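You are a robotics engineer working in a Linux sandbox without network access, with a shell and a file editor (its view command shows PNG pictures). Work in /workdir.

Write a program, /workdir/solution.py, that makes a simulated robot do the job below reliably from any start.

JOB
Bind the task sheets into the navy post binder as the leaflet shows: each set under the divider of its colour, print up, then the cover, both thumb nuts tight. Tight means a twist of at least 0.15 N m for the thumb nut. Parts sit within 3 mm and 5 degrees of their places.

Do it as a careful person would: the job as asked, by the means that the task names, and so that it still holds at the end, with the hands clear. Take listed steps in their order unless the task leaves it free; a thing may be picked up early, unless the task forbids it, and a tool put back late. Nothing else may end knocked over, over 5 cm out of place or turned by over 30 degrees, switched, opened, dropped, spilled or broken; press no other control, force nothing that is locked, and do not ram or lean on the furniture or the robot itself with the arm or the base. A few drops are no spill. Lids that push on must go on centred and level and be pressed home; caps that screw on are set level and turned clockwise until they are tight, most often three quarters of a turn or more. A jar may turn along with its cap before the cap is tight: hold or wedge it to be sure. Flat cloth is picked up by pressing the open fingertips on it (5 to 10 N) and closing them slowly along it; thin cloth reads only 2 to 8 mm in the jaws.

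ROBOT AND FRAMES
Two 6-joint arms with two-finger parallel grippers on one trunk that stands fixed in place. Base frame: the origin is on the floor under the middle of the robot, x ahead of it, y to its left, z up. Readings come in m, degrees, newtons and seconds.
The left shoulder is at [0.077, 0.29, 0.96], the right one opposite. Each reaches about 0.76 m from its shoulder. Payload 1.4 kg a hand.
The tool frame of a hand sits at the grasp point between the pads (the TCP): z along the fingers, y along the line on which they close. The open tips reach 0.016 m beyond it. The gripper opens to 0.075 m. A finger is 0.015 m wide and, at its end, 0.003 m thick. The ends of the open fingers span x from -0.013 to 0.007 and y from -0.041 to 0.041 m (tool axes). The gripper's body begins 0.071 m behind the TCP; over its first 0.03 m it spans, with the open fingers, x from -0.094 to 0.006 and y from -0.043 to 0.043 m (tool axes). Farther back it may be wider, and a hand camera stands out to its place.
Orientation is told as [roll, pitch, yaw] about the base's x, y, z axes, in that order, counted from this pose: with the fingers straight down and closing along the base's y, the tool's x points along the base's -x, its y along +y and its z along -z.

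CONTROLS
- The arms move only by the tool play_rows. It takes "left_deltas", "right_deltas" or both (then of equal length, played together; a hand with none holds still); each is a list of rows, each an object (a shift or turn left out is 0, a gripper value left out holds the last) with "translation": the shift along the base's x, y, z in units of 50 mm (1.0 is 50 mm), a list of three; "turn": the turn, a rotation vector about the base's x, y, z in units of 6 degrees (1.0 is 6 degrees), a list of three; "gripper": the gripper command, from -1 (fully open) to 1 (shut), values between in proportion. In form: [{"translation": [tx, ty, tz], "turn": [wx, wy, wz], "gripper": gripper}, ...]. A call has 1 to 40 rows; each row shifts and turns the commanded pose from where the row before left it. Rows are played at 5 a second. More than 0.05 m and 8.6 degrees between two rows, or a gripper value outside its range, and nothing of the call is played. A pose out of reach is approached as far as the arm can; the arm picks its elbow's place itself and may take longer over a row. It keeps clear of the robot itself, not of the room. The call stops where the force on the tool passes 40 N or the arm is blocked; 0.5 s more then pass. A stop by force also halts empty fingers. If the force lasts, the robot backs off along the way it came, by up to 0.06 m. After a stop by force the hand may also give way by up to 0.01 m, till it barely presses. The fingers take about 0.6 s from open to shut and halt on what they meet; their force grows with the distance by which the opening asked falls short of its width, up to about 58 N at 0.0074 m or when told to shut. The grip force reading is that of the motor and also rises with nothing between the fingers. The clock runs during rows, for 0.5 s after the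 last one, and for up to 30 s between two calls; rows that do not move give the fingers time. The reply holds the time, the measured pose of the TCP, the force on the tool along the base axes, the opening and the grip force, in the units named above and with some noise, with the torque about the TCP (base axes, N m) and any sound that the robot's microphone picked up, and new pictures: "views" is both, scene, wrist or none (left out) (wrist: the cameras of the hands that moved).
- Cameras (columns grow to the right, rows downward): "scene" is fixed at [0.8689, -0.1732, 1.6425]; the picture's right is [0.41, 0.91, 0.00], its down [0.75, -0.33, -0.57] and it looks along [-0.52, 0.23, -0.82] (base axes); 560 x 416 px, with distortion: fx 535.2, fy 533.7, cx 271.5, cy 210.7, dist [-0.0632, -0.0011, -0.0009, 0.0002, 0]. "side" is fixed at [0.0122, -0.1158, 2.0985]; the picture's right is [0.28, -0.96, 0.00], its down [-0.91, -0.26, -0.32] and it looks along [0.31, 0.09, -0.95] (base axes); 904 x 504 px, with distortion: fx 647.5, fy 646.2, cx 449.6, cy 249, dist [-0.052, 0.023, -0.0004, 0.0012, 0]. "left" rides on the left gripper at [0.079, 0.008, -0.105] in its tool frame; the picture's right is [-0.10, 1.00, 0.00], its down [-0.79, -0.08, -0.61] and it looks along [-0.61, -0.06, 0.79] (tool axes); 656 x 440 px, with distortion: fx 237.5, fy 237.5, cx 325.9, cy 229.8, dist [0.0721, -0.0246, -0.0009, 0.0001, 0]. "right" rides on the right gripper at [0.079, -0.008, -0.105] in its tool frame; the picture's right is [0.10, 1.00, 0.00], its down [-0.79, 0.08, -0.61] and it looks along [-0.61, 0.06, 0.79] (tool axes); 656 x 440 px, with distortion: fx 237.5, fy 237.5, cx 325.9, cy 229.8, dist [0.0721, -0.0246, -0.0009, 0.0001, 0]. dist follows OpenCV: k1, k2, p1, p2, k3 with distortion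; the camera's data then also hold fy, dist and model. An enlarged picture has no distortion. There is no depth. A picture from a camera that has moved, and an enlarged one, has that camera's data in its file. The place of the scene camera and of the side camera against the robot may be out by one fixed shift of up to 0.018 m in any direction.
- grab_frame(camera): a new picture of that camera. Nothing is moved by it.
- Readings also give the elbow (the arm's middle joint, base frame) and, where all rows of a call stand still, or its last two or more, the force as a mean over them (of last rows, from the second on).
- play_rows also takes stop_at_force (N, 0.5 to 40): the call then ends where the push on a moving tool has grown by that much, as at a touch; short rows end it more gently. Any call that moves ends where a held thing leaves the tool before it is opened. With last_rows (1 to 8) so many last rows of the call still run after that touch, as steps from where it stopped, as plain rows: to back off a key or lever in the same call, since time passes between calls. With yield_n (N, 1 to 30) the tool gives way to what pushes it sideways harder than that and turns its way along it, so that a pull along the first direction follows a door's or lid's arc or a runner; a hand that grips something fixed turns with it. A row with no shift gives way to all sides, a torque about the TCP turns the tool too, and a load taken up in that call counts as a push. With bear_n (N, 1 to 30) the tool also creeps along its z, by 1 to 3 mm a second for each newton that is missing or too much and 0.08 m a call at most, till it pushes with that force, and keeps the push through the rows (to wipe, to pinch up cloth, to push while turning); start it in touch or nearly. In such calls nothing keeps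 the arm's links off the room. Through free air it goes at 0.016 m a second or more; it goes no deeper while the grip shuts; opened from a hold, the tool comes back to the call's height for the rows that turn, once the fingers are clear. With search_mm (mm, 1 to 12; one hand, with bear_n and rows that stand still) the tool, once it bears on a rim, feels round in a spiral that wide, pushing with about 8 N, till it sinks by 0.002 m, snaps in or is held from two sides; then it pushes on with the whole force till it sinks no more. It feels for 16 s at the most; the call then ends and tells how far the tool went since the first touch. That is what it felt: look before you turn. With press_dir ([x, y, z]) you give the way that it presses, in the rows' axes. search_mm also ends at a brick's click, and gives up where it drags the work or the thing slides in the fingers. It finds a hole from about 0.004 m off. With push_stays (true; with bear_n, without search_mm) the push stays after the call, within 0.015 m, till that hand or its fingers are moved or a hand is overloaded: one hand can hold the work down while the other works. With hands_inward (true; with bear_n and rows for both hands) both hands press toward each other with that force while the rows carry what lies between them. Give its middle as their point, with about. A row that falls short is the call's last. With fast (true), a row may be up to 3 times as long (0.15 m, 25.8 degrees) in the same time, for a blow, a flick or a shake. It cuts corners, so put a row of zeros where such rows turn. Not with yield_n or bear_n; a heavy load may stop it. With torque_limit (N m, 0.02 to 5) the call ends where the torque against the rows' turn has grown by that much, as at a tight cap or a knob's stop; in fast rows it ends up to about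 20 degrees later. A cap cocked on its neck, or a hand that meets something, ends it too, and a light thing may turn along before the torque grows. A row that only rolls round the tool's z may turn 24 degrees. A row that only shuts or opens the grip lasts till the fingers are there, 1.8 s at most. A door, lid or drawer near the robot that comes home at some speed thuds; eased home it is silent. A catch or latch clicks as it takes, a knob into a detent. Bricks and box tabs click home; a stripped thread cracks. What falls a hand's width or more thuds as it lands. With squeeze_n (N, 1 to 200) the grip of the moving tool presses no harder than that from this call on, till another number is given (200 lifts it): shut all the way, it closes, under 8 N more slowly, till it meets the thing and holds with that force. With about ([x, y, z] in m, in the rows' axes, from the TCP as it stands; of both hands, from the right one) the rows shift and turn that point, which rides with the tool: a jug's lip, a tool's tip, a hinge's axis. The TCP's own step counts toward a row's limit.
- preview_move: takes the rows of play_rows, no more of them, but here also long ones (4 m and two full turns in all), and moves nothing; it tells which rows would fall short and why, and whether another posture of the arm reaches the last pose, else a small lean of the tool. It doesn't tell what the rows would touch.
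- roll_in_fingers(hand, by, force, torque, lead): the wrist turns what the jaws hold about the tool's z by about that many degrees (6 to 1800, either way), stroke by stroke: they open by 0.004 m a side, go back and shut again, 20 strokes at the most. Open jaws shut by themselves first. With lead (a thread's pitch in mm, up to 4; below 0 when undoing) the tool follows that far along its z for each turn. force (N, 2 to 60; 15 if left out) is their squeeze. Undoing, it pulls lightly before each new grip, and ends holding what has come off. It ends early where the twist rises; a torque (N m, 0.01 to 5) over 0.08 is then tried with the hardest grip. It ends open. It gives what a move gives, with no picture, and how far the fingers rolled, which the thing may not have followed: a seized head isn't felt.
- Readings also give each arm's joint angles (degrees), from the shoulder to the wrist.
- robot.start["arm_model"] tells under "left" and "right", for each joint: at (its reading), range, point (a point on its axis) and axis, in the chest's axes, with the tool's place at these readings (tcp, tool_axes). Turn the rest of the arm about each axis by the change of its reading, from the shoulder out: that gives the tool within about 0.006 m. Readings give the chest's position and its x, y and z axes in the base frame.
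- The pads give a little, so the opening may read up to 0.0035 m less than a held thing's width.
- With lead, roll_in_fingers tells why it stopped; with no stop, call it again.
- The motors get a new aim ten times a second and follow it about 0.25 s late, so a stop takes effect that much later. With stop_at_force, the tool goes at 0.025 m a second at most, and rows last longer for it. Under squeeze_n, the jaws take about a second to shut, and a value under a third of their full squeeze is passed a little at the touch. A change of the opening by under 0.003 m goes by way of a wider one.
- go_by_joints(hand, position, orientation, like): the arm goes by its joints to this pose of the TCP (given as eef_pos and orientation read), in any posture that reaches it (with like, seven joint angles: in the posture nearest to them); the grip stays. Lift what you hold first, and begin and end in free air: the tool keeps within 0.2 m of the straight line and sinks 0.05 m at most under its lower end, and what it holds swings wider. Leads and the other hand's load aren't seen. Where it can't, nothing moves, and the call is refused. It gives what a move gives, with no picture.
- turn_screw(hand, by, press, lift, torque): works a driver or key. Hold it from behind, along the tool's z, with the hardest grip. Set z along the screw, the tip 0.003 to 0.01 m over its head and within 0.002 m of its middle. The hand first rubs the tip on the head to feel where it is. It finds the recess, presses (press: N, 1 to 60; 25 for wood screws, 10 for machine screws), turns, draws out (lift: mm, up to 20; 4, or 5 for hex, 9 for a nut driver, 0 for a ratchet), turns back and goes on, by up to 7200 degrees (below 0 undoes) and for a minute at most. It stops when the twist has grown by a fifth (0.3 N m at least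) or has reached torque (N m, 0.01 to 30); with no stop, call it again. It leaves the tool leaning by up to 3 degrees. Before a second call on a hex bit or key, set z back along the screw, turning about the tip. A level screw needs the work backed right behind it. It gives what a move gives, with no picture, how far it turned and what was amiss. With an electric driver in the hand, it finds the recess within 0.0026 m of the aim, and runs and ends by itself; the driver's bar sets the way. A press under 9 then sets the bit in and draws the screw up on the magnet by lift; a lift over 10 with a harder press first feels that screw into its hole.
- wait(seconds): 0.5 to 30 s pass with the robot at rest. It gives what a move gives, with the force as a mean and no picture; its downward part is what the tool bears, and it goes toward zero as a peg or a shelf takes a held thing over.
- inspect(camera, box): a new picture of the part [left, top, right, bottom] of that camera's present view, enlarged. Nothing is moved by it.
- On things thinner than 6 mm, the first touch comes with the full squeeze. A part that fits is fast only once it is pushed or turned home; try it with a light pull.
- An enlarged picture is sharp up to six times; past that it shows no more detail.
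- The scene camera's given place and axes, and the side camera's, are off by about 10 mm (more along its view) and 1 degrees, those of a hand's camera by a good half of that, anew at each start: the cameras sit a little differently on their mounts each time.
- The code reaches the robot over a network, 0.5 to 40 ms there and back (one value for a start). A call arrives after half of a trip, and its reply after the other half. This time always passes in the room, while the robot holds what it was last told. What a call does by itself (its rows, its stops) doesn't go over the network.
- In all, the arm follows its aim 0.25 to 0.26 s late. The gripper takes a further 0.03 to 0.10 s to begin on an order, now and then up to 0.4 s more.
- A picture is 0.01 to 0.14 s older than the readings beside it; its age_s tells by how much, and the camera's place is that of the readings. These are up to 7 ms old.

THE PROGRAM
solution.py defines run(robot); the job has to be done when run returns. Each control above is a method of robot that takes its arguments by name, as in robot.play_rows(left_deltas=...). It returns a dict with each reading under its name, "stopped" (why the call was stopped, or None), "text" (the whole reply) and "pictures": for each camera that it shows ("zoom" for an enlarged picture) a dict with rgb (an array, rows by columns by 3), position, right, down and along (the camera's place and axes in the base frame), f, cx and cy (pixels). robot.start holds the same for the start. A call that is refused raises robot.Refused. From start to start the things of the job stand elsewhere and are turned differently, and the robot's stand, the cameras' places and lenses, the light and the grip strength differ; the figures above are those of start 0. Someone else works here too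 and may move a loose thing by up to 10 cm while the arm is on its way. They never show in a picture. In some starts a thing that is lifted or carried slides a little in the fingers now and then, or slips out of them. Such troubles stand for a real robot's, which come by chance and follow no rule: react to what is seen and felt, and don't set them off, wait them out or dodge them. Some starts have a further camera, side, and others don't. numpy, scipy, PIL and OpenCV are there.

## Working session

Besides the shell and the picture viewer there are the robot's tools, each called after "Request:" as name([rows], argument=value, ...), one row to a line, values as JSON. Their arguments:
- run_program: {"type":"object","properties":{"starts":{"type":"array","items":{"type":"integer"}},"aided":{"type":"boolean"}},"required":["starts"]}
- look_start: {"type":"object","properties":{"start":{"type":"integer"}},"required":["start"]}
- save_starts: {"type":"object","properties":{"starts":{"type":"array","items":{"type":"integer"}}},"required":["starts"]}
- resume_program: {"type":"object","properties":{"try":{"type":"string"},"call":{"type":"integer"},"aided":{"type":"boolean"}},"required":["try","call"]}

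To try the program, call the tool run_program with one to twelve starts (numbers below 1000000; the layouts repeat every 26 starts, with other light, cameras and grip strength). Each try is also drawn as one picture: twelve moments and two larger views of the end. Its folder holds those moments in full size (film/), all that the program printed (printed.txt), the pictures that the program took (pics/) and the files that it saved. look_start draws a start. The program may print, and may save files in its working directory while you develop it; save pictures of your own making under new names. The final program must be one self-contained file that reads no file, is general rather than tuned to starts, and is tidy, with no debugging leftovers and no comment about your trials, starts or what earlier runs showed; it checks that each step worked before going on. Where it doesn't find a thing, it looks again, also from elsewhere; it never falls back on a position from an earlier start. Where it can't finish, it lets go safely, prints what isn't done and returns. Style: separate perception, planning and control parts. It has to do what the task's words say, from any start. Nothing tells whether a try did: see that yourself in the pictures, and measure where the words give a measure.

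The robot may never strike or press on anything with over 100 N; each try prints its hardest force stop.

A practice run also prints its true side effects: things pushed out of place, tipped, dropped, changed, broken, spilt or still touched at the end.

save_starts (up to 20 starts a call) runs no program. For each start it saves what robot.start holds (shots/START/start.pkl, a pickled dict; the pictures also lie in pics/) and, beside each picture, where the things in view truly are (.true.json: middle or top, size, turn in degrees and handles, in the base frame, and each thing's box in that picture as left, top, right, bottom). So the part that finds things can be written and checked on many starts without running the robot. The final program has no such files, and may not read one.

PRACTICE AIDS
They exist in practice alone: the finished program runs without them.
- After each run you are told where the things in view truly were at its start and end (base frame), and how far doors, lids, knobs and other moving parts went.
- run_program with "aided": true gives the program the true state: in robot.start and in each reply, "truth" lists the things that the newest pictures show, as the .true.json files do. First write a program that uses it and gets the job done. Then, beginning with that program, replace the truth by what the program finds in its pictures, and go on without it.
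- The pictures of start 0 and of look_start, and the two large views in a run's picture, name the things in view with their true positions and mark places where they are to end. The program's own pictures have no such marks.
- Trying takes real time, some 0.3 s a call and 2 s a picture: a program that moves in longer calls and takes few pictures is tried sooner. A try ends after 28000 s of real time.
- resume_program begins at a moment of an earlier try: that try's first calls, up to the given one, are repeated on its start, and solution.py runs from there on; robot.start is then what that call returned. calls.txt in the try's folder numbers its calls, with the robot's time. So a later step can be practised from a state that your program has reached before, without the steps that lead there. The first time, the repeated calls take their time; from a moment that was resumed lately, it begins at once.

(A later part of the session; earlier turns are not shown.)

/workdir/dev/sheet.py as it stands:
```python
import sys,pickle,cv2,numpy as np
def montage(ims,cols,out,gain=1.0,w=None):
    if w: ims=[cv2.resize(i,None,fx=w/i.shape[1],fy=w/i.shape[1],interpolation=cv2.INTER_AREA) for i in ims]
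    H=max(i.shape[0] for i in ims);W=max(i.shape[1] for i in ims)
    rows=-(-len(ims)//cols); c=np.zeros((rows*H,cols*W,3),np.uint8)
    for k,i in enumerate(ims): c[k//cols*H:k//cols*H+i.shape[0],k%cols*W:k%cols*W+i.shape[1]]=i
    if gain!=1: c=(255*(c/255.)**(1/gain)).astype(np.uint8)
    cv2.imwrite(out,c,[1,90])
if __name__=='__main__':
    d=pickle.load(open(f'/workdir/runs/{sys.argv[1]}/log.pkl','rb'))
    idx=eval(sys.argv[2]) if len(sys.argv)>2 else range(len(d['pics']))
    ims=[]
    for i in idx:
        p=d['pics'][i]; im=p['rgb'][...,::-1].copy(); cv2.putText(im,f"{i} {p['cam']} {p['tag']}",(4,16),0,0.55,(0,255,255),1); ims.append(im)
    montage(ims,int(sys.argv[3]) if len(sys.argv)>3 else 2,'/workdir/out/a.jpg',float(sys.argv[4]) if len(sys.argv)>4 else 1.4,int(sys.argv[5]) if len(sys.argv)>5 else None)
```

```bash
cd /workdir/dev; cat src/55_task.py src/60_ctl.py
```

```text
SHEET_OPENING = 0.016
SHEET_PITCH = 8 * DEG      # the fore edge rides higher than the holes, for the gripper's body to clear the desk


def sheet_grasp(sheet, tilt=30 * DEG, along=-0.04, depth=0.006):
    """The tool's pose in a sheet's frame: on the fore edge, pointing at the sheet's middle."""
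    square = frame(np.array([[0.0, 0.0, -1.0], [-1.0, 0.0, 0.0], [0.0, 1.0, 0.0]]))
    return shift(sheet.fore - depth, along, 0) @ square @ turn(0, -tilt, 0)


def sheet_exit(scene):
    """Tool poses that take the carried sheet, within its own plane, to where it is free of the sorter."""
    room, tool, sorter = Room(scene, "right", alone=True), scene.pose("right"), scene.pose("sorter")
    first = shift(0, 0, 0.04) @ tool
    ways = grid([0.08, 0.12, 0.16, 0.18, 0.2], [0.0, 0.03, 0.06, 0.09], np.array([0, -10, -20, 10]) * DEG)
    for up, back, swing in sorted(ways, key=lambda way: way[0] + way[1] + 0.15 * abs(way[2])):
        end = shift(*tool[:3, 3] + [0, 0, up] - back * sorter[:3, 0]) @ turn(*swing * sorter[:3, 1]) @ frame(tool[:3, :3])
        joints = room.reach(end, room.here, TRANSIT_CLEARANCE)
        if joints is None:
            continue
        load = move(end, room.load[:, :3]) + np.array([0.03, 0.06, 0.09])[:, None, None] * sorter[:3, 1]
        if (min(box_distance(load, *solid).min() for solid in room.solids) > TRANSIT_CLEARANCE
                and room.line([first, end], room.here) is not None):
            return first, end
    raise Trouble("the sheet has no way out of the sorter")


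def over_posts(height, back=0.0):
    """A carried sheet's pose in the binder's frame, with its holes so high over the desk."""
    return shift(back, 0, height) @ turn(0, -SHEET_PITCH, 0)


def filing_ease(room, binder):
    """Below zero if the right arm cannot lay sheets into a binder that stands so."""
    ease, joints = np.inf, None
    for sheet, height, back in ((SHEETS[0], 0.028, 0), (SHEETS[-1], 0.028, 0.05), (SHEETS[0], 0.07, 0.04)):
        joints = room.arm.solve(binder @ over_posts(height, back) @ sheet_grasp(sheet), joints)
        if joints is None:
            return -1.0
        ease = min(ease, room.slack(joints) / (10 * DEG), (room.clearance(joints) - 0.008) / 0.025)
    return ease


def filing_room(scene):
    return Room(scene, "right", without=("desk", "binder"), opening=0.01, empty=True, alone=True)


def binder_suits(scene):
    binder = scene.pose("binder")
    return filing_ease(filing_room(scene), binder) > 0.1 and plate_gap(scene, [binder @ PLATE_MIDDLE])[0] > 0


def plate_gap(scene, middles):
    """For poses of the plate's middle: its least distance from the things on the desk and from the desk's edge."""
    half = (PLATE[1] - PLATE[0]) / 2
    rim = np.array([p for p in grid(np.linspace(-1, 1, 12), np.linspace(-1, 1, 15), [1.0]) if np.abs(p[:2]).max() == 1])
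    points = np.array([move(pose, rim * half) for pose in middles])
    gaps = [box_distance(points, *solid).min(1) for solid in scene.solids(without=("desk", "binder"))]
    return np.min(gaps + [np.array([pose[0, 3] for pose in middles]) - scene.front - 0.08], 0)


def binder_way(scene):
    """Poses along which the binder's middle gets to a place that suits the right arm."""
    start, room = scene.pose("binder") @ PLATE_MIDDLE, filing_room(scene)
    middle = (scene.front + scene.back) / 2
    places = []
    for x, y, yaw in grid(middle + np.array([-0.04, -0.02, 0, 0.02]), np.arange(0.26, 0.47, 0.04),
                          np.arange(-120, -59, 15) * DEG):
        place = on_desk(x, y, yaw)
        ease = min(filing_ease(room, place @ inverse(PLATE_MIDDLE)), (plate_gap(scene, [place])[0] - 0.01) / 0.02, 1)
        places.append((ease - 0.1 * abs(wrap(yaw - yaw_of(start))) - abs(x - middle) - 0.5 * abs(y - 0.38), place))
    ease, goal = max(places, key=lambda pair: pair[0])
    ways = []
    for x, y, laps in grid(middle + np.array([-0.05, -0.025, 0]), np.arange(0.2, 0.47, 0.05), [0, 1]):
        angle = wrap(yaw_of(goal) - yaw_of(start))
        angle -= laps * np.sign(angle) * 2 * np.pi
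        for early, late in ((0, 1), (0.5, 0.5), (0, 0.5)):
            stops = np.array([[*start[:2, 3], 0], [x, y, early * angle], [x, y, late * angle], [*goal[:2, 3], angle]])
            steps = [a + (b - a) * share for a, b in zip(stops, stops[1:])
                     for share in np.linspace(0, 1, int(np.linalg.norm((b - a) * [1, 1, 0.12]) / 0.015) + 2)[1:]]
            way = [on_desk(sx, sy, yaw_of(start) + yaw) for sx, sy, yaw in steps]
            ways.append((len(way) + 400 * np.maximum(0, 0.012 - plate_gap(scene, way)).sum(), way))
    return min(ways, key=lambda pair: pair[0])[1]


POST_OPENING = 0.026


def post_stroke(scene, way):
    """The grasp of a post, in the binder's frame, that gets farthest along a way, and how many steps it gets."""
    room, binder = Room(scene, "left", without=("desk", "binder"), opening=POST_OPENING), scene.pose("binder")
    best = (0, 0, None)
    for post, yaw, tilt in itertools.product(POSTS, np.arange(-120, 121, 20) * DEG, np.array([0, 15, 30]) * DEG):
        height = min(stack_top(scene.bound) + 0.008 + 0.008 * np.sin(tilt), POST_TOP - 0.006)
        pose = upright(*move(binder, post + [0, 0, height]), yaw, tilt) @ shift(0, 0, -TIP_Z)
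        joints = room.reach(pose, clearance=0.008)
        if joints is None or room.reach(shift(0, 0, 0.07) @ pose, joints, 0.008) is None:
            continue
        grasp, path = inverse(binder) @ pose, []
        for middle in way:
            joints = room.reach(middle @ inverse(PLATE_MIDDLE) @ grasp, joints)
            if joints is None:
                break
            path.append(joints)
        if path:
            gaps = room.clearance(np.array(path))
            steps = int(np.argmax(np.r_[gaps < 0.008, True]))
            merit = steps - tilt / (10 * DEG) + min(1, room.slack(np.array(path)).min() / (10 * DEG))
            if steps and (best[2] is None or merit > best[0]):
                best = (merit, steps, grasp)
    return best[2], best[1]


NUT_OPENING = 0.042
STROKE_OPENING = 0.035
NUT_APPROACH = 0.05


def nut_grasp(yaw, tilt=0.0):
    """The tool's pose in a nut's frame, with the fingertips a little past the middle of its wheel."""
    return upright(0, 0, (NUT_HEIGHT - NUT_WHEEL) / 2, yaw, tilt) @ shift(0, 0, 0.0035 - TIP_Z)


def nut_ease(room, pose):
    """Below zero if a hand cannot come down to a tool pose at a nut."""
    joints = room.reach(shift(0, 0, 0.006) @ pose)
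    above = None if joints is None else room.reach(pose @ shift(0, 0, -NUT_APPROACH), joints)
    if above is None:
        return -1.0
    path = np.linspace(joints, above, 4)
    return min(1.0, (room.clearance(path).min() - 0.002) / 0.005, room.slack(path).min() / (8 * DEG))


def fit_to_screw(grasp):
    """Whether a nut that is held so can be set on a post in view of the hand's camera."""
    return grasp[2, 2] < -0.8 and grasp[2, 0] > -0.15 and abs(grasp[2, 1]) < 0.2


def nut_pick(scene, name):
    """The hand that is to take a nut, and its grasp."""
    nut, picks = scene.pose(name), []
    for hand in HANDS:
        room = Room(scene, hand, without=[name], opening=NUT_OPENING, alone=True)
        for yaw, tilt in grid(np.arange(0, 360, 15) * DEG, np.array([0, 15, 30, 45, -20, -40]) * DEG):
            grasp = nut_grasp(yaw, tilt)
            pose = nut @ grasp
            if pose[2, 2] < -0.65 and abs(pose[2, 1]) < 0.25 and (ease := nut_ease(room, pose)) > 0:
                direct = hand == "left" and fit_to_screw(grasp)
                picks.append((ease + 2 * direct - 2 * abs(tilt) - 0.1 * abs(yaw_of(pose @ FINGERS_DOWN)), hand, grasp))
    if not picks:
        raise Trouble("a thumb nut lies out of reach")
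    return max(picks, key=lambda pick: pick[0])[1:]


def nut_stop(scene, hand, name):
    """A free place for a carried nut to be set down, from which the left hand can take it squarely."""
    room, grasp = Room(scene, hand, opening=NUT_OPENING, empty=True, alone=True), scene.pose(hand, name)
    left = Room(scene, "left", opening=NUT_OPENING, empty=True, alone=True)
    solids, stops = scene.solids(without=["desk"]), []
    for x, y in grid(scene.front + np.array([0.05, 0.08, 0.11, 0.15]), np.arange(-0.02, 0.3, 0.03)):
        gap = min(box_distance(np.array([x, y, DESK_Z + 0.003]), *solid) for solid in solids)
        if gap < 0.03:
            continue
        lies = on_desk(x, y, 0) @ shift(0, 0, NUT_HEIGHT / 2)
        onward = max(nut_ease(left, lies @ nut_grasp(yaw * DEG)) for yaw in (-40, 0))
        for yaw in np.arange(-20, 81, 20) * DEG * (1 if hand == "right" else -1):
            place = lies @ turn(0, 0, yaw - yaw_of(grasp @ FINGERS_DOWN))
            ease = min(onward, nut_ease(room, place @ grasp))
            if ease > 0:
                stops.append((ease + min(gap, 0.05) / 0.05, place))
    if not stops:
        raise Trouble("there is no place to set a nut down")
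    return max(stops, key=lambda stop: stop[0])[1]


def nut_on_post(post, height):
    """A nut's pose in the binder's frame, with its foot so high over a post's tip."""
    return shift(*POSTS[post]) @ shift(0, 0, POST_TOP + NUT_HEIGHT / 2 + height)


def nut_stroke(scene, name, nut, grasp, longest):
    """Angles about a nut's axis, falling, through which the left hand can turn it."""
    room = Room(scene, "left", without=("binder", "desk", name), opening=NUT_OPENING, empty=True)
    angles = np.arange(180, -180, -10) * DEG - yaw_of(nut @ grasp @ FINGERS_DOWN)
    runs, joints = [[]], None
    for angle in angles:
        joints = room.reach(nut @ turn(0, 0, angle) @ grasp, joints, clearance=0.012)
        if joints is None:
            runs.append([])
        else:
            runs[-1].append(angle)
    run = max(runs, key=len)
    if len(run) < 5:
        raise Trouble("the left hand has no room to turn the thumb nut")
    spare = max(0, len(run) - 1 - round(longest / (10 * DEG)))
    return run[spare // 2:len(run) - (spare + 1) // 2]


# =============================================================================================
# Control
# =============================================================================================

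ROW_SHIFT, ROW_TURN = 0.05, 6 * DEG     # the units of play_rows


class Hand:
    """Moves one arm to where the belief says it truly has to be."""

    def __init__(self, robot, scene, name):
        self.robot, self.scene, self.name = robot, scene, name
        self.belief, self.arm = scene.belief, scene.belief.arms[name]
        self.command = self.belief.joints[name].copy()   # the pose last commanded, as joint angles

    @property
    def pose(self):
        return self.belief.pose(self.name)

    @property
    def opening(self):
        return self.belief.opening[self.name]

    def room(self, **options):
        return Room(self.scene, self.name, **options)

    def play(self, rows, **options):
        """Returns why the rows were stopped, or None."""
        reply = self.robot.play_rows(**{f"{self.name}_deltas": rows}, **options)
        self.belief.take_readings(reply)
        if reply["stopped"]:
            self.rebase()
            load = self.scene.held[self.name]
            if load and "left the tool" in reply["stopped"]:
                self.scene.held[self.name] = None
                raise Slipped(f"the {load} slipped out of the fingers")
        return reply["stopped"]

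    def rebase(self):
        self.command = self.belief.joints[self.name].copy()

    def follow(self, path, speed, keep_corners=False, **options):
        """Play a way in true joint angles, keeping the command's present lead. Returns why it stopped, or None."""
        motors = np.array([self.belief.joints[self.name]] + [self.belief.motor_joints(self.name, at) for at in path])
        poses = self.arm.forward(motors)
        steps = np.array([to_step(inverse(a) @ b) for a, b in zip(poses, poses[1:])])
        counts = 1e-6 + np.max([np.linalg.norm(steps[:, :3], axis=1) / (speed / 5),
                                np.linalg.norm(steps[:, 3:], axis=1) / (7.5 * DEG),
                                np.abs(np.diff(motors, axis=0)).max(1) / (speed * 25 * DEG)], 0)
        marks = np.r_[0, np.cumsum(np.ceil(counts) if keep_corners else counts)]
        samples = np.linspace(0, marks[-1], int(np.ceil(marks[-1])) + 1)
        commands = self.command - motors[0] + np.array([np.interp(samples, marks, joint) for joint in motors.T]).T
        poses = self.arm.forward(commands)
        rows = [{"translation": ((b[:3, 3] - a[:3, 3]) / ROW_SHIFT).tolist(),
                 "turn": (Rotation.from_matrix(b[:3, :3] @ a[:3, :3].T).as_rotvec() / ROW_TURN).tolist()}
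                for a, b in zip(poses, poses[1:])]
        self.command = commands[-1]
        for first in range(0, len(rows), 40):
            stopped = self.play(rows[first:first + 40], **options)
            if stopped:
                return stopped
        return None

    def travel(self, goal, path=None):
        """Go through free air to true joint angles."""
        stopped = self.follow((self.room().route(goal) if path is None else path)[1:], 0.18, keep_corners=True)
        if stopped or np.linalg.norm(self.pose[:3, 3] - self.arm.forward(goal)[:3, 3]) > 0.02:
            raise Trouble(f"the {self.name} arm did not get through: {stopped or 'it fell short'}")

    def go_to(self, pose):
        joints = self.room().reach(pose)
        if joints is None:
            raise Trouble(f"a pose is out of the {self.name} arm's reach")
        self.travel(joints)

    def try_slide(self, *poses, speed=0.06, **options):
        """Go straight through tool poses. Returns why it was stopped, or None."""
        room = self.room(alone=True)
        room.margin = np.full(6, 0.5 * DEG)
        path = room.line([self.pose, *poses], room.here)
        if path is None:
            raise Trouble(f"a pose is out of the {self.name} arm's reach")
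        return self.follow(path[1:], speed, **options)

    def slide(self, *poses, speed=0.06):
        stopped = self.try_slide(*poses, speed=speed)
        if stopped:
            raise Trouble(f"the {self.name} hand was {stopped}")

    def rise(self, height):
        """Go straight up, as far toward that height as the arm reaches."""
        for share in (1.0, 0.6, 0.3):
            if self.room(alone=True).reach(shift(0, 0, share * height) @ self.pose) is not None:
                return self.slide(shift(0, 0, share * height) @ self.pose, speed=0.08)

    def settle(self, pose, point=(0.0, 0.0, TIP_Z), within=0.5 * MM, tries=4):
        """Work off the lag of the joints until a point of the tool is where the pose puts it."""
        for _ in range(tries):
            miss = np.linalg.norm(move(self.pose, point) - move(pose, point))
            if miss < within and np.linalg.norm(to_step(inverse(pose) @ self.pose)[3:]) < 0.6 * DEG:
                return
            self.slide(pose)

    def open(self, opening):
        self.scene.held[self.name] = None
        if abs(self.opening - opening) > 1.5 * MM:
            self.play([{"gripper": float(np.clip(1 - 2 * opening / FULL_OPENING, -1, 1))}])

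    def shut(self, thinnest=-1.0, thickest=1.0):
        """Grip as hard as the hand can, and tell if what is between the fingers is that thick."""
        self.play([{"gripper": 1.0}], squeeze_n=200)
        return thinnest < self.opening < thickest

    def carry(self, name, sigmas):
        self.belief.hang(name, self.name, sigmas)
        self.scene.held[self.name] = name
```

```bash
cd /workdir/dev; cat src/70_job.py
```

```text
# =============================================================================================
# The job
# =============================================================================================

REST = {"left": upright(0.30, 0.58, 1.03, tilt=15 * DEG), "right": upright(0.28, -0.42, 1.03, tilt=15 * DEG)}
TIGHTENING = 0.2    # N m at which a stroke ends; the job asks for 0.15


class Job:
    def __init__(self, robot):
        self.scene = Scene(robot.start)
        self.belief = self.scene.belief
        self.eyes = Eyes(robot, self.scene)
        self.hands = {name: Hand(robot, self.scene, name) for name in HANDS}
        self.left, self.right = self.hands["left"], self.hands["right"]
        self.watch = None     # the left hand's pose while its camera watches the posts
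        self.tight = set()    # posts whose nut is tight

    def do(self):
        self.persist(self.survey)
        for sheet in SHEETS:
            self.persist(self.bind_sheet, sheet, tries=6)
        self.rest(self.right)
        for post in (1, 0):
            self.persist(self.fasten, post, tries=6)
        self.persist(self.fasten, 1)

    def persist(self, step, *arguments, tries=3):
        for left in reversed(range(tries)):
            try:
                return step(*arguments)
            except Trouble as trouble:
                if not left:
                    raise
                print(f"Trying again: {trouble}.")
                self.back_off()

    def back_off(self):
        for hand in self.hands.values():
            if hand.room().clearance(hand.room().here) < TRANSIT_CLEARANCE:
                if not self.scene.held[hand.name]:
                    hand.open(hand.opening + 0.012)
                with suppress(Trouble):
                    hand.rise(0.04)

    def undone(self):
        return ([f"the {sheet.name} is not bound" for sheet in SHEETS[self.scene.bound:]]
                + [f"the nut of post {post + 1} is not tight" for post in (0, 1) if post not in self.tight])

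    def finish(self):
        for hand in self.hands.values():
            with suppress(Trouble):
                hand.rise(0.05)
            with suppress(Trouble):
                self.rest(hand)

    # ----- looking -----

    def rest(self, hand):
        if np.linalg.norm((hand.pose - REST[hand.name])[:3, 3]) > 0.02:
            hand.go_to(REST[hand.name])

    def look_at(self, hand, point, **options):
        """Bring a hand's camera to bear on a point, and tell if that could be done."""
        for joints in itertools.islice(viewpoints(self.scene, hand.name, point, **options), 3):
            try:
                path = hand.room().route(joints)
            except Trouble:
                continue
            hand.travel(joints, path)
            return True
        return False

    def find(self, hand, name):
        """Look for the sorter or the binder: from here, where the fixed cameras see it, then along the desk."""
        see = self.eyes.find_sorter if name == "sorter" else self.eyes.find_binder
        if see(hand.name):
            return
        side = 1 if hand is self.left else -1
        for yaw, y in ((0, 0.2), (30, 0.4), (-30, 0.0), (15, 0.3)):
            hint = self.eyes.hint(name)
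            point = np.array([0.42, side * y, DESK_Z]) if hint is None else (hint @ PLATE_MIDDLE if name == "binder" else hint)[:3, 3]
            if self.look_at(hand, point, distance=0.34, yaws=(yaw, yaw / 2, 0, -yaw)) and see(hand.name):
                return
        raise Trouble(f"the {name} is not to be found")

    def see_binder(self, *details):
        """Measure the binder with the left camera; if it is not where it was, find it and return False."""
        if self.eyes.binder("left", self.eyes.look("left", *details)):
            return True
        self.find(self.left, "binder")
        return False

    def survey(self):
        scene, eyes = self.scene, self.eyes
        for hand in HANDS:
            eyes.fingers(hand)
        self.find(self.left, "sorter")
        self.find(self.left, "binder")
        spans = []
        for yaw in (-40, 40):
            self.look_at(self.left, (scene.pose("binder") @ PLATE_MIDDLE)[:3, 3], yaws=(yaw, yaw / 2, 0))
            pictures = eyes.look("left", eyes.round_posts(0.02))
            if not eyes.binder("left", pictures):
                raise Trouble("the binder is not where it was")
            eyes.sorter("left", pictures[:1])
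            spans.append(eyes.desk("left", pictures[0]))
            fronts, backs = ([span[i] for span in spans if span[i] is not None] for i in (0, 1))
            scene.front = max(fronts, default=scene.pose("sorter")[0, 3] + SORTER_BASE[0][0] - 0.03)
            scene.back = min(backs, default=scene.pose("sorter")[0, 3] + SORTER_BASE[1][0] + 0.03)
            eyes.find_nuts("left", pictures[0], tries=2)
        eyes.fingers("left")
        for yaw in (0, 40):
            self.look_at(self.right, scene.pose("sorter")[:3, 3] + [0, -0.05, 0.1], yaws=(yaw, yaw / 2, 0))
            if not eyes.sorter("right", eyes.look("right")):
                self.find(self.right, "sorter")
        eyes.fingers("right")

    # ----- the binder -----

    def turn_binder(self):
        """Take the binder by a post and slide it to where the right hand can lay sheets into it."""
        hand, scene = self.left, self.scene
        if not scene.held["right"]:
            self.rest(self.right)
        way = binder_way(scene)
        while way:
            grasp, steps = post_stroke(scene, way)
            if grasp is None:
                raise Trouble("the binder's posts are out of reach")
            hand.open(POST_OPENING)
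            hand.go_to(shift(0, 0, 0.07) @ scene.pose("binder") @ grasp)
            for height in (0.035, 0.0):
                if not self.see_binder():
                    return
                hand.slide(shift(0, 0, height) @ scene.pose("binder") @ grasp)
            hand.settle(scene.pose("binder") @ grasp, within=1 * MM)
            if not hand.shut(2 * MM, 6.5 * MM):
                raise Trouble("the fingers missed the post")
            held = inverse(PLATE_MIDDLE) @ grasp
            stopped = hand.try_slide(*[shift(0, 0, 1.5 * MM) @ middle @ held for middle in way[:steps]], speed=0.1)
            binder = hand.pose @ inverse(grasp)
            self.belief.place("binder", on_desk(*binder[:2, 3], yaw_of(binder)), lying(0.008, 6 * DEG))
            hand.open(POST_OPENING)
            hand.rise(0.07)
            self.look_at(hand, (scene.pose("binder") @ PLATE_MIDDLE)[:3, 3])
            if not self.see_binder() or stopped:
                return
            way = way[steps:]

    def watch_posts(self):
        """See to it that the binder suits the right hand and that the left camera looks at its posts."""
        scene = self.scene
        for _ in range(6):
            if not binder_suits(scene):
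                self.turn_binder()
                continue
            posts = move(scene.pose("binder"), [0.02, 0.01, 0.03])
            if self.watch is not None and np.linalg.norm(move(self.watch, posts) - move(inverse(self.left.pose), posts)) < 0.005 \
                    and np.linalg.norm(posts - self.watched) < 0.02:
                return
            if self.look_at(self.left, posts, distance=0.3):
                self.watch, self.watched = inverse(self.left.pose), posts
                self.see_binder(self.eyes.round_posts())
        raise Trouble("the binder does not get to a place where it can be filled")

    # ----- the sheets -----

    def bind_sheet(self, sheet):
        scene = self.scene
        if scene.bound > SHEETS.index(sheet):
            return self.flatten(sheet)
        if not scene.held["right"]:
            if sheet not in scene.filed:
                self.find_sheet(sheet)
            self.watch_posts()
            self.take_sheet(sheet)
        self.watch_posts()
        self.present_sheet(sheet)
        self.thread(sheet)
        self.release_sheet(sheet)
        self.flatten(sheet)

    def find_sheet(self, sheet):
        """Find a sheet that has fallen."""
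        hand, scene = self.right, self.scene
        hand.open(SHEET_OPENING)
        self.belief.place(sheet.name, sheet.in_sorter, IN_SLOT + spread((2 * MM, 0.02, 2 * MM), 2 * DEG), "sorter")
        scene.filed.append(sheet)
        self.look_at(hand, move(scene.pose(sheet.name), [0.1, 0, 0]))
        if not self.eyes.sheet("right", sheet, self.eyes.look("right")):
            scene.filed.remove(sheet)
            for camera in self.eyes.fixed + ["left"]:
                self.eyes.look(camera)
            raise RuntimeError(f"the {sheet.name} is lost")

    def take_sheet(self, sheet):
        hand, scene = self.right, self.scene
        grasp = sheet_grasp(sheet)
        hand.open(SHEET_OPENING)
        hand.go_to(shift(0, 0, 0.055) @ scene.pose(sheet.name) @ grasp)
        pictures = self.eyes.look("right")
        if not self.eyes.sorter("right", pictures):
            self.find(hand, "sorter")
            raise Trouble("the sorter is not where it was")
        if not self.eyes.sheet("right", sheet, pictures):
            scene.filed.remove(sheet)
            raise Trouble(f"the {sheet.name} is not where it was")
        hand.slide(shift(0, 0, 0.03) @ scene.pose(sheet.name) @ grasp)
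        hand.slide(scene.pose(sheet.name) @ grasp)
        hand.settle(scene.pose(sheet.name) @ grasp, within=1.5 * MM)
        if not hand.shut(sheet.thickness - 1.7 * MM, sheet.thickness + 1.5 * MM):
            raise Trouble(f"the fingers missed the {sheet.name}")
        hand.carry(sheet.name, spread((2 * MM, 2 * MM, 1 * MM), 2 * DEG))
        scene.filed.remove(sheet)
        hand.slide(*sheet_exit(scene), speed=0.09)

    def present_sheet(self, sheet):
        """Bring the carried sheet under the left camera, and see how it sits in the fingers."""
        hand, scene = self.right, self.scene
        hand.go_to(scene.pose("binder") @ over_posts(0.065, 0.035) @ scene.pose("right", sheet.name))
        pictures = self.eyes.look("left", self.eyes.round_posts(0.035))
        for _ in range(3):
            self.belief.loosen(sheet.name, spread((7 * MM, 7 * MM, 0.5 * MM), (1 * DEG, 1 * DEG, 5 * DEG)))
            if self.eyes.sheet("left", sheet, pictures):
                break
        else:
            raise Trouble(f"the {sheet.name} is not seen in the hand")
        if not self.eyes.binder("left", pictures):
            hand.go_to(hand.pose)
            self.find(self.left, "binder")
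            raise Trouble("the binder is not where it was")

    def hole_miss(self, sheet):
        """Where the lower rims of a sheet's holes are from the posts' tips, in the binder's axes."""
        holes = move(self.scene.pose(sheet.name, "binder"), POSTS - [0, 0, sheet.thickness / 2])
        return holes - POSTS - [0, 0, POST_TOP]

    def steer(self, sheet, height, gain=1.0):
        """Move the carried sheet's holes toward a place so high over the posts' tips."""
        aim = self.scene.pose("binder") @ over_posts(POST_TOP + sheet.thickness / 2 + height)
        self.right.slide(between(self.right.pose, aim @ self.scene.pose("right", sheet.name), gain))

    def see_holes(self, sheet):
        pictures = self.eyes.look("left", self.eyes.round_posts())
        for sigma in (0.7 * MM, 5 * MM):
            self.belief.loosen(sheet.name, spread((sigma, sigma, 0.7 * MM), (0.3 * DEG, 0.3 * DEG, sigma / 0.08)))
            if self.eyes.sheet("left", sheet, pictures):
                return pictures
        raise Trouble(f"the {sheet.name} is not seen in the hand")

    def thread(self, sheet):
        """Lower the carried sheet in small steps until both posts are through its holes."""
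        for attempt in range(4):
            self.steer(sheet, 0.010)
            pictures = self.see_holes(sheet)
            if attempt:
                self.belief.loosen("binder", spread((1.5 * MM, 1.5 * MM, 0), (0, 0, 1 * DEG)))
                if not self.eyes.binder("left", pictures):
                    break
            pressed = 0
            for _ in range(26):
                miss = self.hole_miss(sheet)
                aside, height = np.linalg.norm(miss[:, :2], axis=1).max(), miss[:, 2].mean()
                if height < -5.5 * MM or pressed > 9:
                    break
                sink = height > 4 * MM or aside < 0.9 * MM or height < -2 * MM
                pressed += bool(sink and height < 1.5 * MM)
                self.steer(sheet, height - 3 * MM * sink, gain=0.75)
            self.see_holes(sheet)
            miss = self.hole_miss(sheet)
            if miss[:, 2].max() < -2.5 * MM and np.abs(miss[:, :2]).max() < 4 * MM:
                return
            self.right.rise(0.012 + 0.004 * pressed)
        raise Trouble(f"the {sheet.name} does not go onto the posts")

    def release_sheet(self, sheet):
        hand, scene = self.right, self.scene
        hand.open(sheet.thickness + 0.008)
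        self.belief.place(sheet.name, bound_pose(scene.bound), spread(1 * MM, 1 * DEG), "binder")
        self.belief.loosen("binder", spread((2 * MM, 2 * MM, 0), (0, 0, 1 * DEG)))
        scene.bound += 1
        hand.slide(shift(*scene.pose("binder")[:3, :3] @ [0.05, 0, 0.004]) @ hand.pose, speed=0.04)
        hand.rise(0.03)

    def flatten(self, sheet):
        """See that the last sheet lies flat on the posts, and press it down if it hangs."""
        hand, scene = self.left, self.scene
        place = bound_pose(scene.bound - 1)
        for _ in range(3):
            self.watch_posts()
            pictures = self.eyes.look("left", self.eyes.round_posts())
            self.belief.place(sheet.name, place, spread((1 * MM, 1 * MM, 5 * MM), (1 * DEG, 2.5 * DEG, 1 * DEG)), "binder")
            seen = self.eyes.sheet("left", sheet, pictures, without=["binder"])
            self.eyes.posts("left", pictures) if sheet is SHEETS[-1] else self.eyes.binder("left", pictures)
            if not seen:
                self.find(hand, "binder")
                continue
            miss = move(scene.pose(sheet.name, "binder"), POSTS) - move(place, POSTS)
            if np.abs(miss[:, :2]).max() > 3 * MM:
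                raise Trouble(f"the {sheet.name} lies beside the posts")
            if miss[:, 2].max() < 3 * MM:
                return
            self.press_stack()
        raise Trouble(f"the {sheet.name} does not lie flat")

    def press_stack(self):
        """Press the sheets down between the posts with the left fingertips."""
        hand, scene = self.left, self.scene
        self.right.go_to(shift(0, -0.1, 0.08) @ self.right.pose)
        hand.shut()
        spot = move(scene.pose("binder"), [0.0, 0.0, stack_top(scene.bound) + TIP_Z])
        room = hand.room(without=("binder", "desk"))
        pose = next((pose for pose in (upright(*spot, yaw * DEG, tilt * DEG) for tilt in (0, 15) for yaw in (0, 30, -30, 60))
                     if room.reach(pose, clearance=0.01) is not None), None)
        if pose is None:
            raise Trouble("the left hand has no room at the posts")
        hand.go_to(shift(0, 0, 0.05) @ pose)
        hand.slide(shift(0, 0, -0.004) @ pose, speed=0.03)
        hand.rise(0.05)

    # ----- the nuts -----

    def fasten(self, post):
        scene = self.scene
        if post not in scene.screwed:
            name = scene.held["left"] or self.fetch_nut()
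            self.seat_nut(name, post)
        self.tight.discard(post)
        self.tighten(post)
        self.tight.add(post)

    def find_nut(self):
        """The name of a loose nut, looked for where the fixed cameras suggest and then along the desk."""
        scene, eyes = self.scene, self.eyes

        def places():
            spots = [spot for camera in eyes.fixed for spot in eyes.nut_spots(camera, eyes.look(camera)[0])]
            yield from (point for score, point in sorted(spots, key=lambda spot: -spot[0])[:3] if score > 0.7)
            middle = (scene.front + scene.back) / 2
            for y in scene.pose("sorter")[1, 3] + np.array([0.17, -0.2, 0.35, 0.0, 0.6]):
                yield np.array([middle, y, DESK_Z])

        for point in () if scene.loose_nuts() else places():
            hand = self.left if point[1] > -0.08 else self.right
            self.rest(self.hands[OTHER[hand.name]])
            if self.look_at(hand, point):
                eyes.find_nuts(hand.name, eyes.look(hand.name)[0], near=point)
            if scene.loose_nuts():
                break
        if not scene.loose_nuts():
            raise Trouble("no loose thumb nut is to be found")
        return max(scene.loose_nuts(), key=lambda name: scene.pose(name)[1, 3])

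    def fetch_nut(self):
        """Get a nut into the left hand, if need be by way of a place where that hand can take it squarely."""
        scene = self.scene
        for _ in range(6):
            if scene.held["right"]:
                self.set_down_nut(self.right)
            name = self.find_nut()
            hand, grasp = nut_pick(scene, name)
            hand = self.hands[hand]
            self.rest(self.hands[OTHER[hand.name]])
            if not self.pick_nut(hand, name, grasp):
                continue
            if hand is self.left and fit_to_screw(scene.pose("left", name)):
                return name
            self.set_down_nut(hand)
        raise Trouble("a thumb nut cannot be picked up")

    def pick_nut(self, hand, name, grasp):
        """Returns False, with the nut looked for anew, if it does not lie as was thought."""
        scene, eyes = self.scene, self.eyes
        hand.open(NUT_OPENING)
        hand.go_to(scene.pose(name) @ grasp @ shift(0, 0, -NUT_APPROACH))
        for back in (0.018, 0.0):
            pictures = eyes.look(hand.name, eyes.round_nut(name))
            if not eyes.nut(hand.name, name, pictures):
                scene.nuts.remove(name)
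                eyes.find_nuts(hand.name, pictures[0], near=scene.pose(name)[:3, 3])
                hand.rise(0.03)
                return False
            hand.slide(scene.pose(name) @ grasp @ shift(0, 0, -back))
        hand.settle(scene.pose(name) @ grasp, within=1 * MM)
        if not hand.shut(0.019, 0.026):
            scene.nuts.remove(name)
            raise Trouble("the fingers missed the thumb nut")
        self.belief.place(name, inverse(grasp), spread(2 * MM, (4 * DEG, 4 * DEG, 0)), hand.name)
        scene.held[hand.name] = name
        hand.rise(0.04)
        self.see_held_nut(hand, eyes.look(hand.name, eyes.round_nut(name)))
        return True

    def see_held_nut(self, hand, pictures):
        name = self.scene.held[hand.name]
        for sigma in (1.0, 4.0):
            self.belief.loosen(name, sigma * spread(1 * MM, (1.5 * DEG, 1.5 * DEG, 0)))
            if self.eyes.nut(hand.name, name, pictures):
                return
        raise Trouble("the thumb nut is not seen in the hand")

    def set_down_nut(self, hand):
        scene, name = self.scene, self.scene.held[hand.name]
        place = nut_stop(scene, hand.name, name)
        hand.go_to(shift(0, 0, 0.04) @ place @ scene.pose(hand.name, name))
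        self.see_held_nut(hand, self.eyes.look(hand.name))
        hand.slide(shift(0, 0, 0.006) @ place @ scene.pose(hand.name, name))
        hand.slide(shift(0, 0, -0.003) @ place @ scene.pose(hand.name, name), speed=0.03)
        hand.open(NUT_OPENING)
        self.belief.hang(name, None, spread(0.006, (3 * DEG, 3 * DEG, 0)))
        hand.slide(hand.pose @ shift(0, 0, -NUT_APPROACH))
        pictures = self.eyes.look(hand.name, self.eyes.round_nut(name))
        if not self.eyes.nut(hand.name, name, pictures):
            scene.nuts.remove(name)
            self.eyes.find_nuts(hand.name, pictures[0], near=place[:3, 3])

    def nut_miss(self, name, post):
        """Where a nut's foot is from a post's tip, in the binder's axes."""
        return move(self.scene.pose(name, "binder"), [0, 0, -NUT_HEIGHT / 2]) - POSTS[post] - [0, 0, POST_TOP]

    def seat_nut(self, name, post):
        """Lower the carried nut onto a post and give it a first turn."""
        hand, scene, eyes = self.left, self.scene, self.eyes
        angles = nut_stroke(scene, name, scene.pose("binder") @ nut_on_post(post, 0), scene.pose("left", name), 160 * DEG)

        def tool(height, aside=0.0):
            nut = scene.pose("binder") @ nut_on_post(post, height) @ turn(0, 0, angles[0])
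            pose = nut @ scene.pose("left", name)
            return shift(*-aside * unit(pose[:3, 0] * [1, 1, 0])) @ pose

        def seated():
            pictures = eyes.look("left", eyes.round_nut(name))
            self.belief.loosen("binder", spread((1.5 * MM, 1.5 * MM, 0), (0, 0, 1 * DEG)))
            self.belief.loosen("left play", JOINT_PLAY / 2)
            self.see_held_nut(hand, pictures)
            miss = self.nut_miss(name, post) if eyes.binder("left", pictures) else np.ones(3)
            return miss[2] < -1.7 * MM and np.linalg.norm(miss[:2]) < 2 * MM

        hand.go_to(tool(0.04, 0.008))
        for _ in range(4):
            hand.slide(tool(0.022, 0.008))
            pictures = eyes.look("left", move(scene.pose("binder") @ nut_on_post(post, 0), grid([-0.018, 0.018], [-0.018, 0.018], [-0.018, 0.032])))
            self.see_held_nut(hand, pictures)
            if not (eyes.binder("left", pictures) and eyes.posts("left", pictures)):
                self.find(hand, "binder")
                raise Trouble("the post is not where it was")
            hand.slide(tool(0.008))
            pressed = 0
            for _ in range(20):
                miss = self.nut_miss(name, post)
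                aside, height = np.linalg.norm(miss[:2]), miss[2]
                if height < -2.8 * MM or pressed > 3:
                    break
                sink = height > 4 * MM or aside < 0.7 * MM or height < -1 * MM
                pressed += bool(sink and height < 1 * MM)
                hand.slide(between(hand.pose, tool(height - 3 * MM * sink), 0.75))
            if seated():
                self.stroke(name, angles, scene.pose(name)[:3, 3])
                if seated():
                    scene.screwed[post] = name
                    return self.let_nut_go(post)
            hand.rise(0.015)
        raise Trouble("the thumb nut does not go onto its post")

    def stroke(self, name, angles, home):
        """Turn the gripped nut about its own axis. Returns the angle at which the torque ended that, or None."""
        hand = self.left
        axis, start = self.scene.pose(name)[:3, 3], hand.pose
        drift = np.clip(home - axis, -1.5 * MM, 1.5 * MM) * [1, 1, 0]
        poses = [shift(*axis + share * drift) @ turn(0, 0, angle - angles[0]) @ shift(*-axis) @ start
                 for share, angle in zip(np.linspace(0, 1, len(angles)), angles)]
        stopped = hand.try_slide(*poses[1:], speed=0.3, torque_limit=TIGHTENING)
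        if stopped and "torque" not in stopped:
            raise Trouble(f"the left hand was {stopped}")
        return -yaw_of(hand.pose @ inverse(start)) % (2 * np.pi) if stopped else None

    def let_nut_go(self, post):
        name = self.scene.screwed[post]
        height = self.nut_miss(name, post)[2]
        self.belief.place(name, nut_on_post(post, height), spread((0.3 * MM, 0.3 * MM, 1 * MM), (1 * DEG, 1 * DEG, 0)), "binder")
        self.belief.loosen("binder", spread((3 * MM, 3 * MM, 0), (0, 0, 5 * DEG)))
        self.left.open(STROKE_OPENING)

    def tighten(self, post):
        """Turn a nut stroke by stroke until it is down on the cover and stops a fresh stroke at once."""
        hand, scene, eyes = self.left, self.scene, self.eyes
        name = scene.screwed[post]
        home = scene.pose(name)[:3, 3]
        hand.open(STROKE_OPENING)
        for _ in range(24):
            gap = self.nut_miss(name, post)[2] + POST_TOP - stack_top(scene.bound)
            angles = nut_stroke(scene, name, shift(*scene.pose(name)[:3, 3]), nut_grasp(0), 200 * DEG)

            def tool(angle=angles[0]):
                return shift(*scene.pose(name)[:3, 3]) @ nut_grasp(angle)

            grasp = scene.pose("left", name)
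            if np.linalg.norm(grasp[:3, 3]) < 0.025 and hand.pose[2, 2] < -0.99:
                hand.slide(*map(tool, np.linspace(yaw_of(hand.pose @ FINGERS_DOWN), angles[0], 10)[1:]), speed=0.3)
            else:
                hand.rise(0.03)
                hand.go_to(shift(0, 0, 0.035) @ tool())
                self.see_screwed_nut(post)
                hand.slide(tool())
            self.see_screwed_nut(post)
            hand.settle(tool(), within=1.2 * MM)
            if not hand.shut(0.019, 0.026):
                raise Trouble("the fingers missed the thumb nut")
            turned = self.stroke(name, angles, home)
            self.let_nut_go(post)
            if turned is not None and wrap(turned) < 35 * DEG:
                self.see_screwed_nut(post)
                if self.nut_miss(name, post)[2] + POST_TOP - stack_top(scene.bound) > 2.5 * MM:
                    raise Trouble("the thumb nut sticks above the cover")
                return hand.rise(0.05)
        raise Trouble("the thumb nut does not get tight")

    def see_screwed_nut(self, post):
        scene, name = self.scene, self.scene.screwed[post]
        pictures = self.eyes.look("left")
        if not self.eyes.binder("left", pictures):
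            self.left.rise(0.05)
            self.find(self.left, "binder")
            raise Trouble("the binder is not where it was")
        if not (self.eyes.nut("left", name, pictures) or self.eyes.nut("left", name)):
            scene.nuts.remove(scene.screwed.pop(post))
            raise Trouble("the thumb nut is not on its post")


def run(robot):
    job = Job(robot)
    try:
        job.do()
    except (Trouble, robot.Refused) as trouble:
        print(f"Stopped: {trouble}.")
    job.finish()
    print("Not done: " + "; ".join(job.undone()) + "." if job.undone() else "The binder is complete.")
```

```bash
cd /workdir/dev; ls ../runs/017_start2 ../runs/017_start2/film | head -50; ls ../runs | tail -5; grep -h "torque" ../runs/01[3-7]*/printed.txt | head -5; sed -n 1,30p dbg.py; cat m.py
```

```text
../runs/017_start2:
calls.txt
film
film.png
m
nut 0.snap
nut 1.snap
pics
printed.txt
solution.py

../runs/017_start2/film:
00_397s.png
01_448s.png
02_503s.png
03_558s.png
04_624s.png
05_699s.png
06_827s.png
07_926s.png
08_1027s.png
09_1149s.png
10_1274s.png
11_1404s.png
013_start2
014_start2
015_start2
016_start2
017_start2
left_wrist_torque: [-0.07, -0.03, 0.0]
right_wrist_torque: [0.0, -0.05, 0.0]
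import sys; sys.path.insert(0,'/workdir/dev')
import numpy as np, cv2, pickle, json, glob
import sol
from sol import *
from sheet import montage
np.set_printoptions(linewidth=200,suppress=True,precision=2)
def fmt(T): s=to_step(T); return np.r_[s[:3]*1e3,s[3:]/DEG].round(2)
def overlay(pic,shape,pose,screen,scale=1,gain=1.4,im=None):
    if im is None:
        im=(255*(pic.rgb[...,::-1]/255.)**(1/gain)).astype(np.uint8); im=cv2.resize(im,None,fx=scale,fy=scale,interpolation=cv2.INTER_CUBIC)
    p=Probe(pic,shape,pose,screen,6)
    if p.count:
        f,s=p.nearest(np.zeros(p.count),1.2)
        for u,ff,ss in zip(p.pixels,f,s):
            c=(0,255,0) if abs(ff)<1.2 and ss>0.06 else (0,0,255)
            cv2.circle(im,tuple(((u+0.5)*scale*16-8).astype(int)),10,c,-1,cv2.LINE_AA,4)
    return im
def true_binder(t):
    a=t['yaw']*DEG; c=(PLATE[0]+PLATE[1])/2
    return on_desk(t['centre'][0],t['centre'][1],a)@shift(-c[0],0,0)
def true_sorter(t): return on_desk(t['centre'][0],t['centre'][1],(t['yaw']+90)*DEG)
def truth_of(s):
    th={}
    for f in glob.glob(f'/workdir/shots/{s}/pics/*.true.json'):
        for t in json.load(open(f))['things']: th[(t['name'],tuple(t['centre']))]=t
    return list(th.values())
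def named(L,n): return [t for t in L if t['name']==n]
def screen_of(B,hand,boxes=()):
    back=inverse(B.pose(hand+' camera')); C=[];R=[]
    for h in HANDS:
import sys,glob; from dbg import *
run=glob.glob(f'/workdir/runs/{sys.argv[1]}*')[0]
ims=[cv2.imread(f'{run}/m/{n}.jpg') for n in sys.argv[2:]]
tiles=[]
for n,im in zip(sys.argv[2:],ims):
    cv2.putText(im,n,(4,18),0,0.6,(0,255,255),2)
    k=max(1,round(im.shape[1]/656)); w=im.shape[1]//k; tiles+=[im[:,i*w:(i+1)*w] for i in range(k)]
montage(tiles,2 if len(tiles)<5 else 3,'/workdir/out/a.jpg',1,656 if len(tiles)<5 else 520)
```

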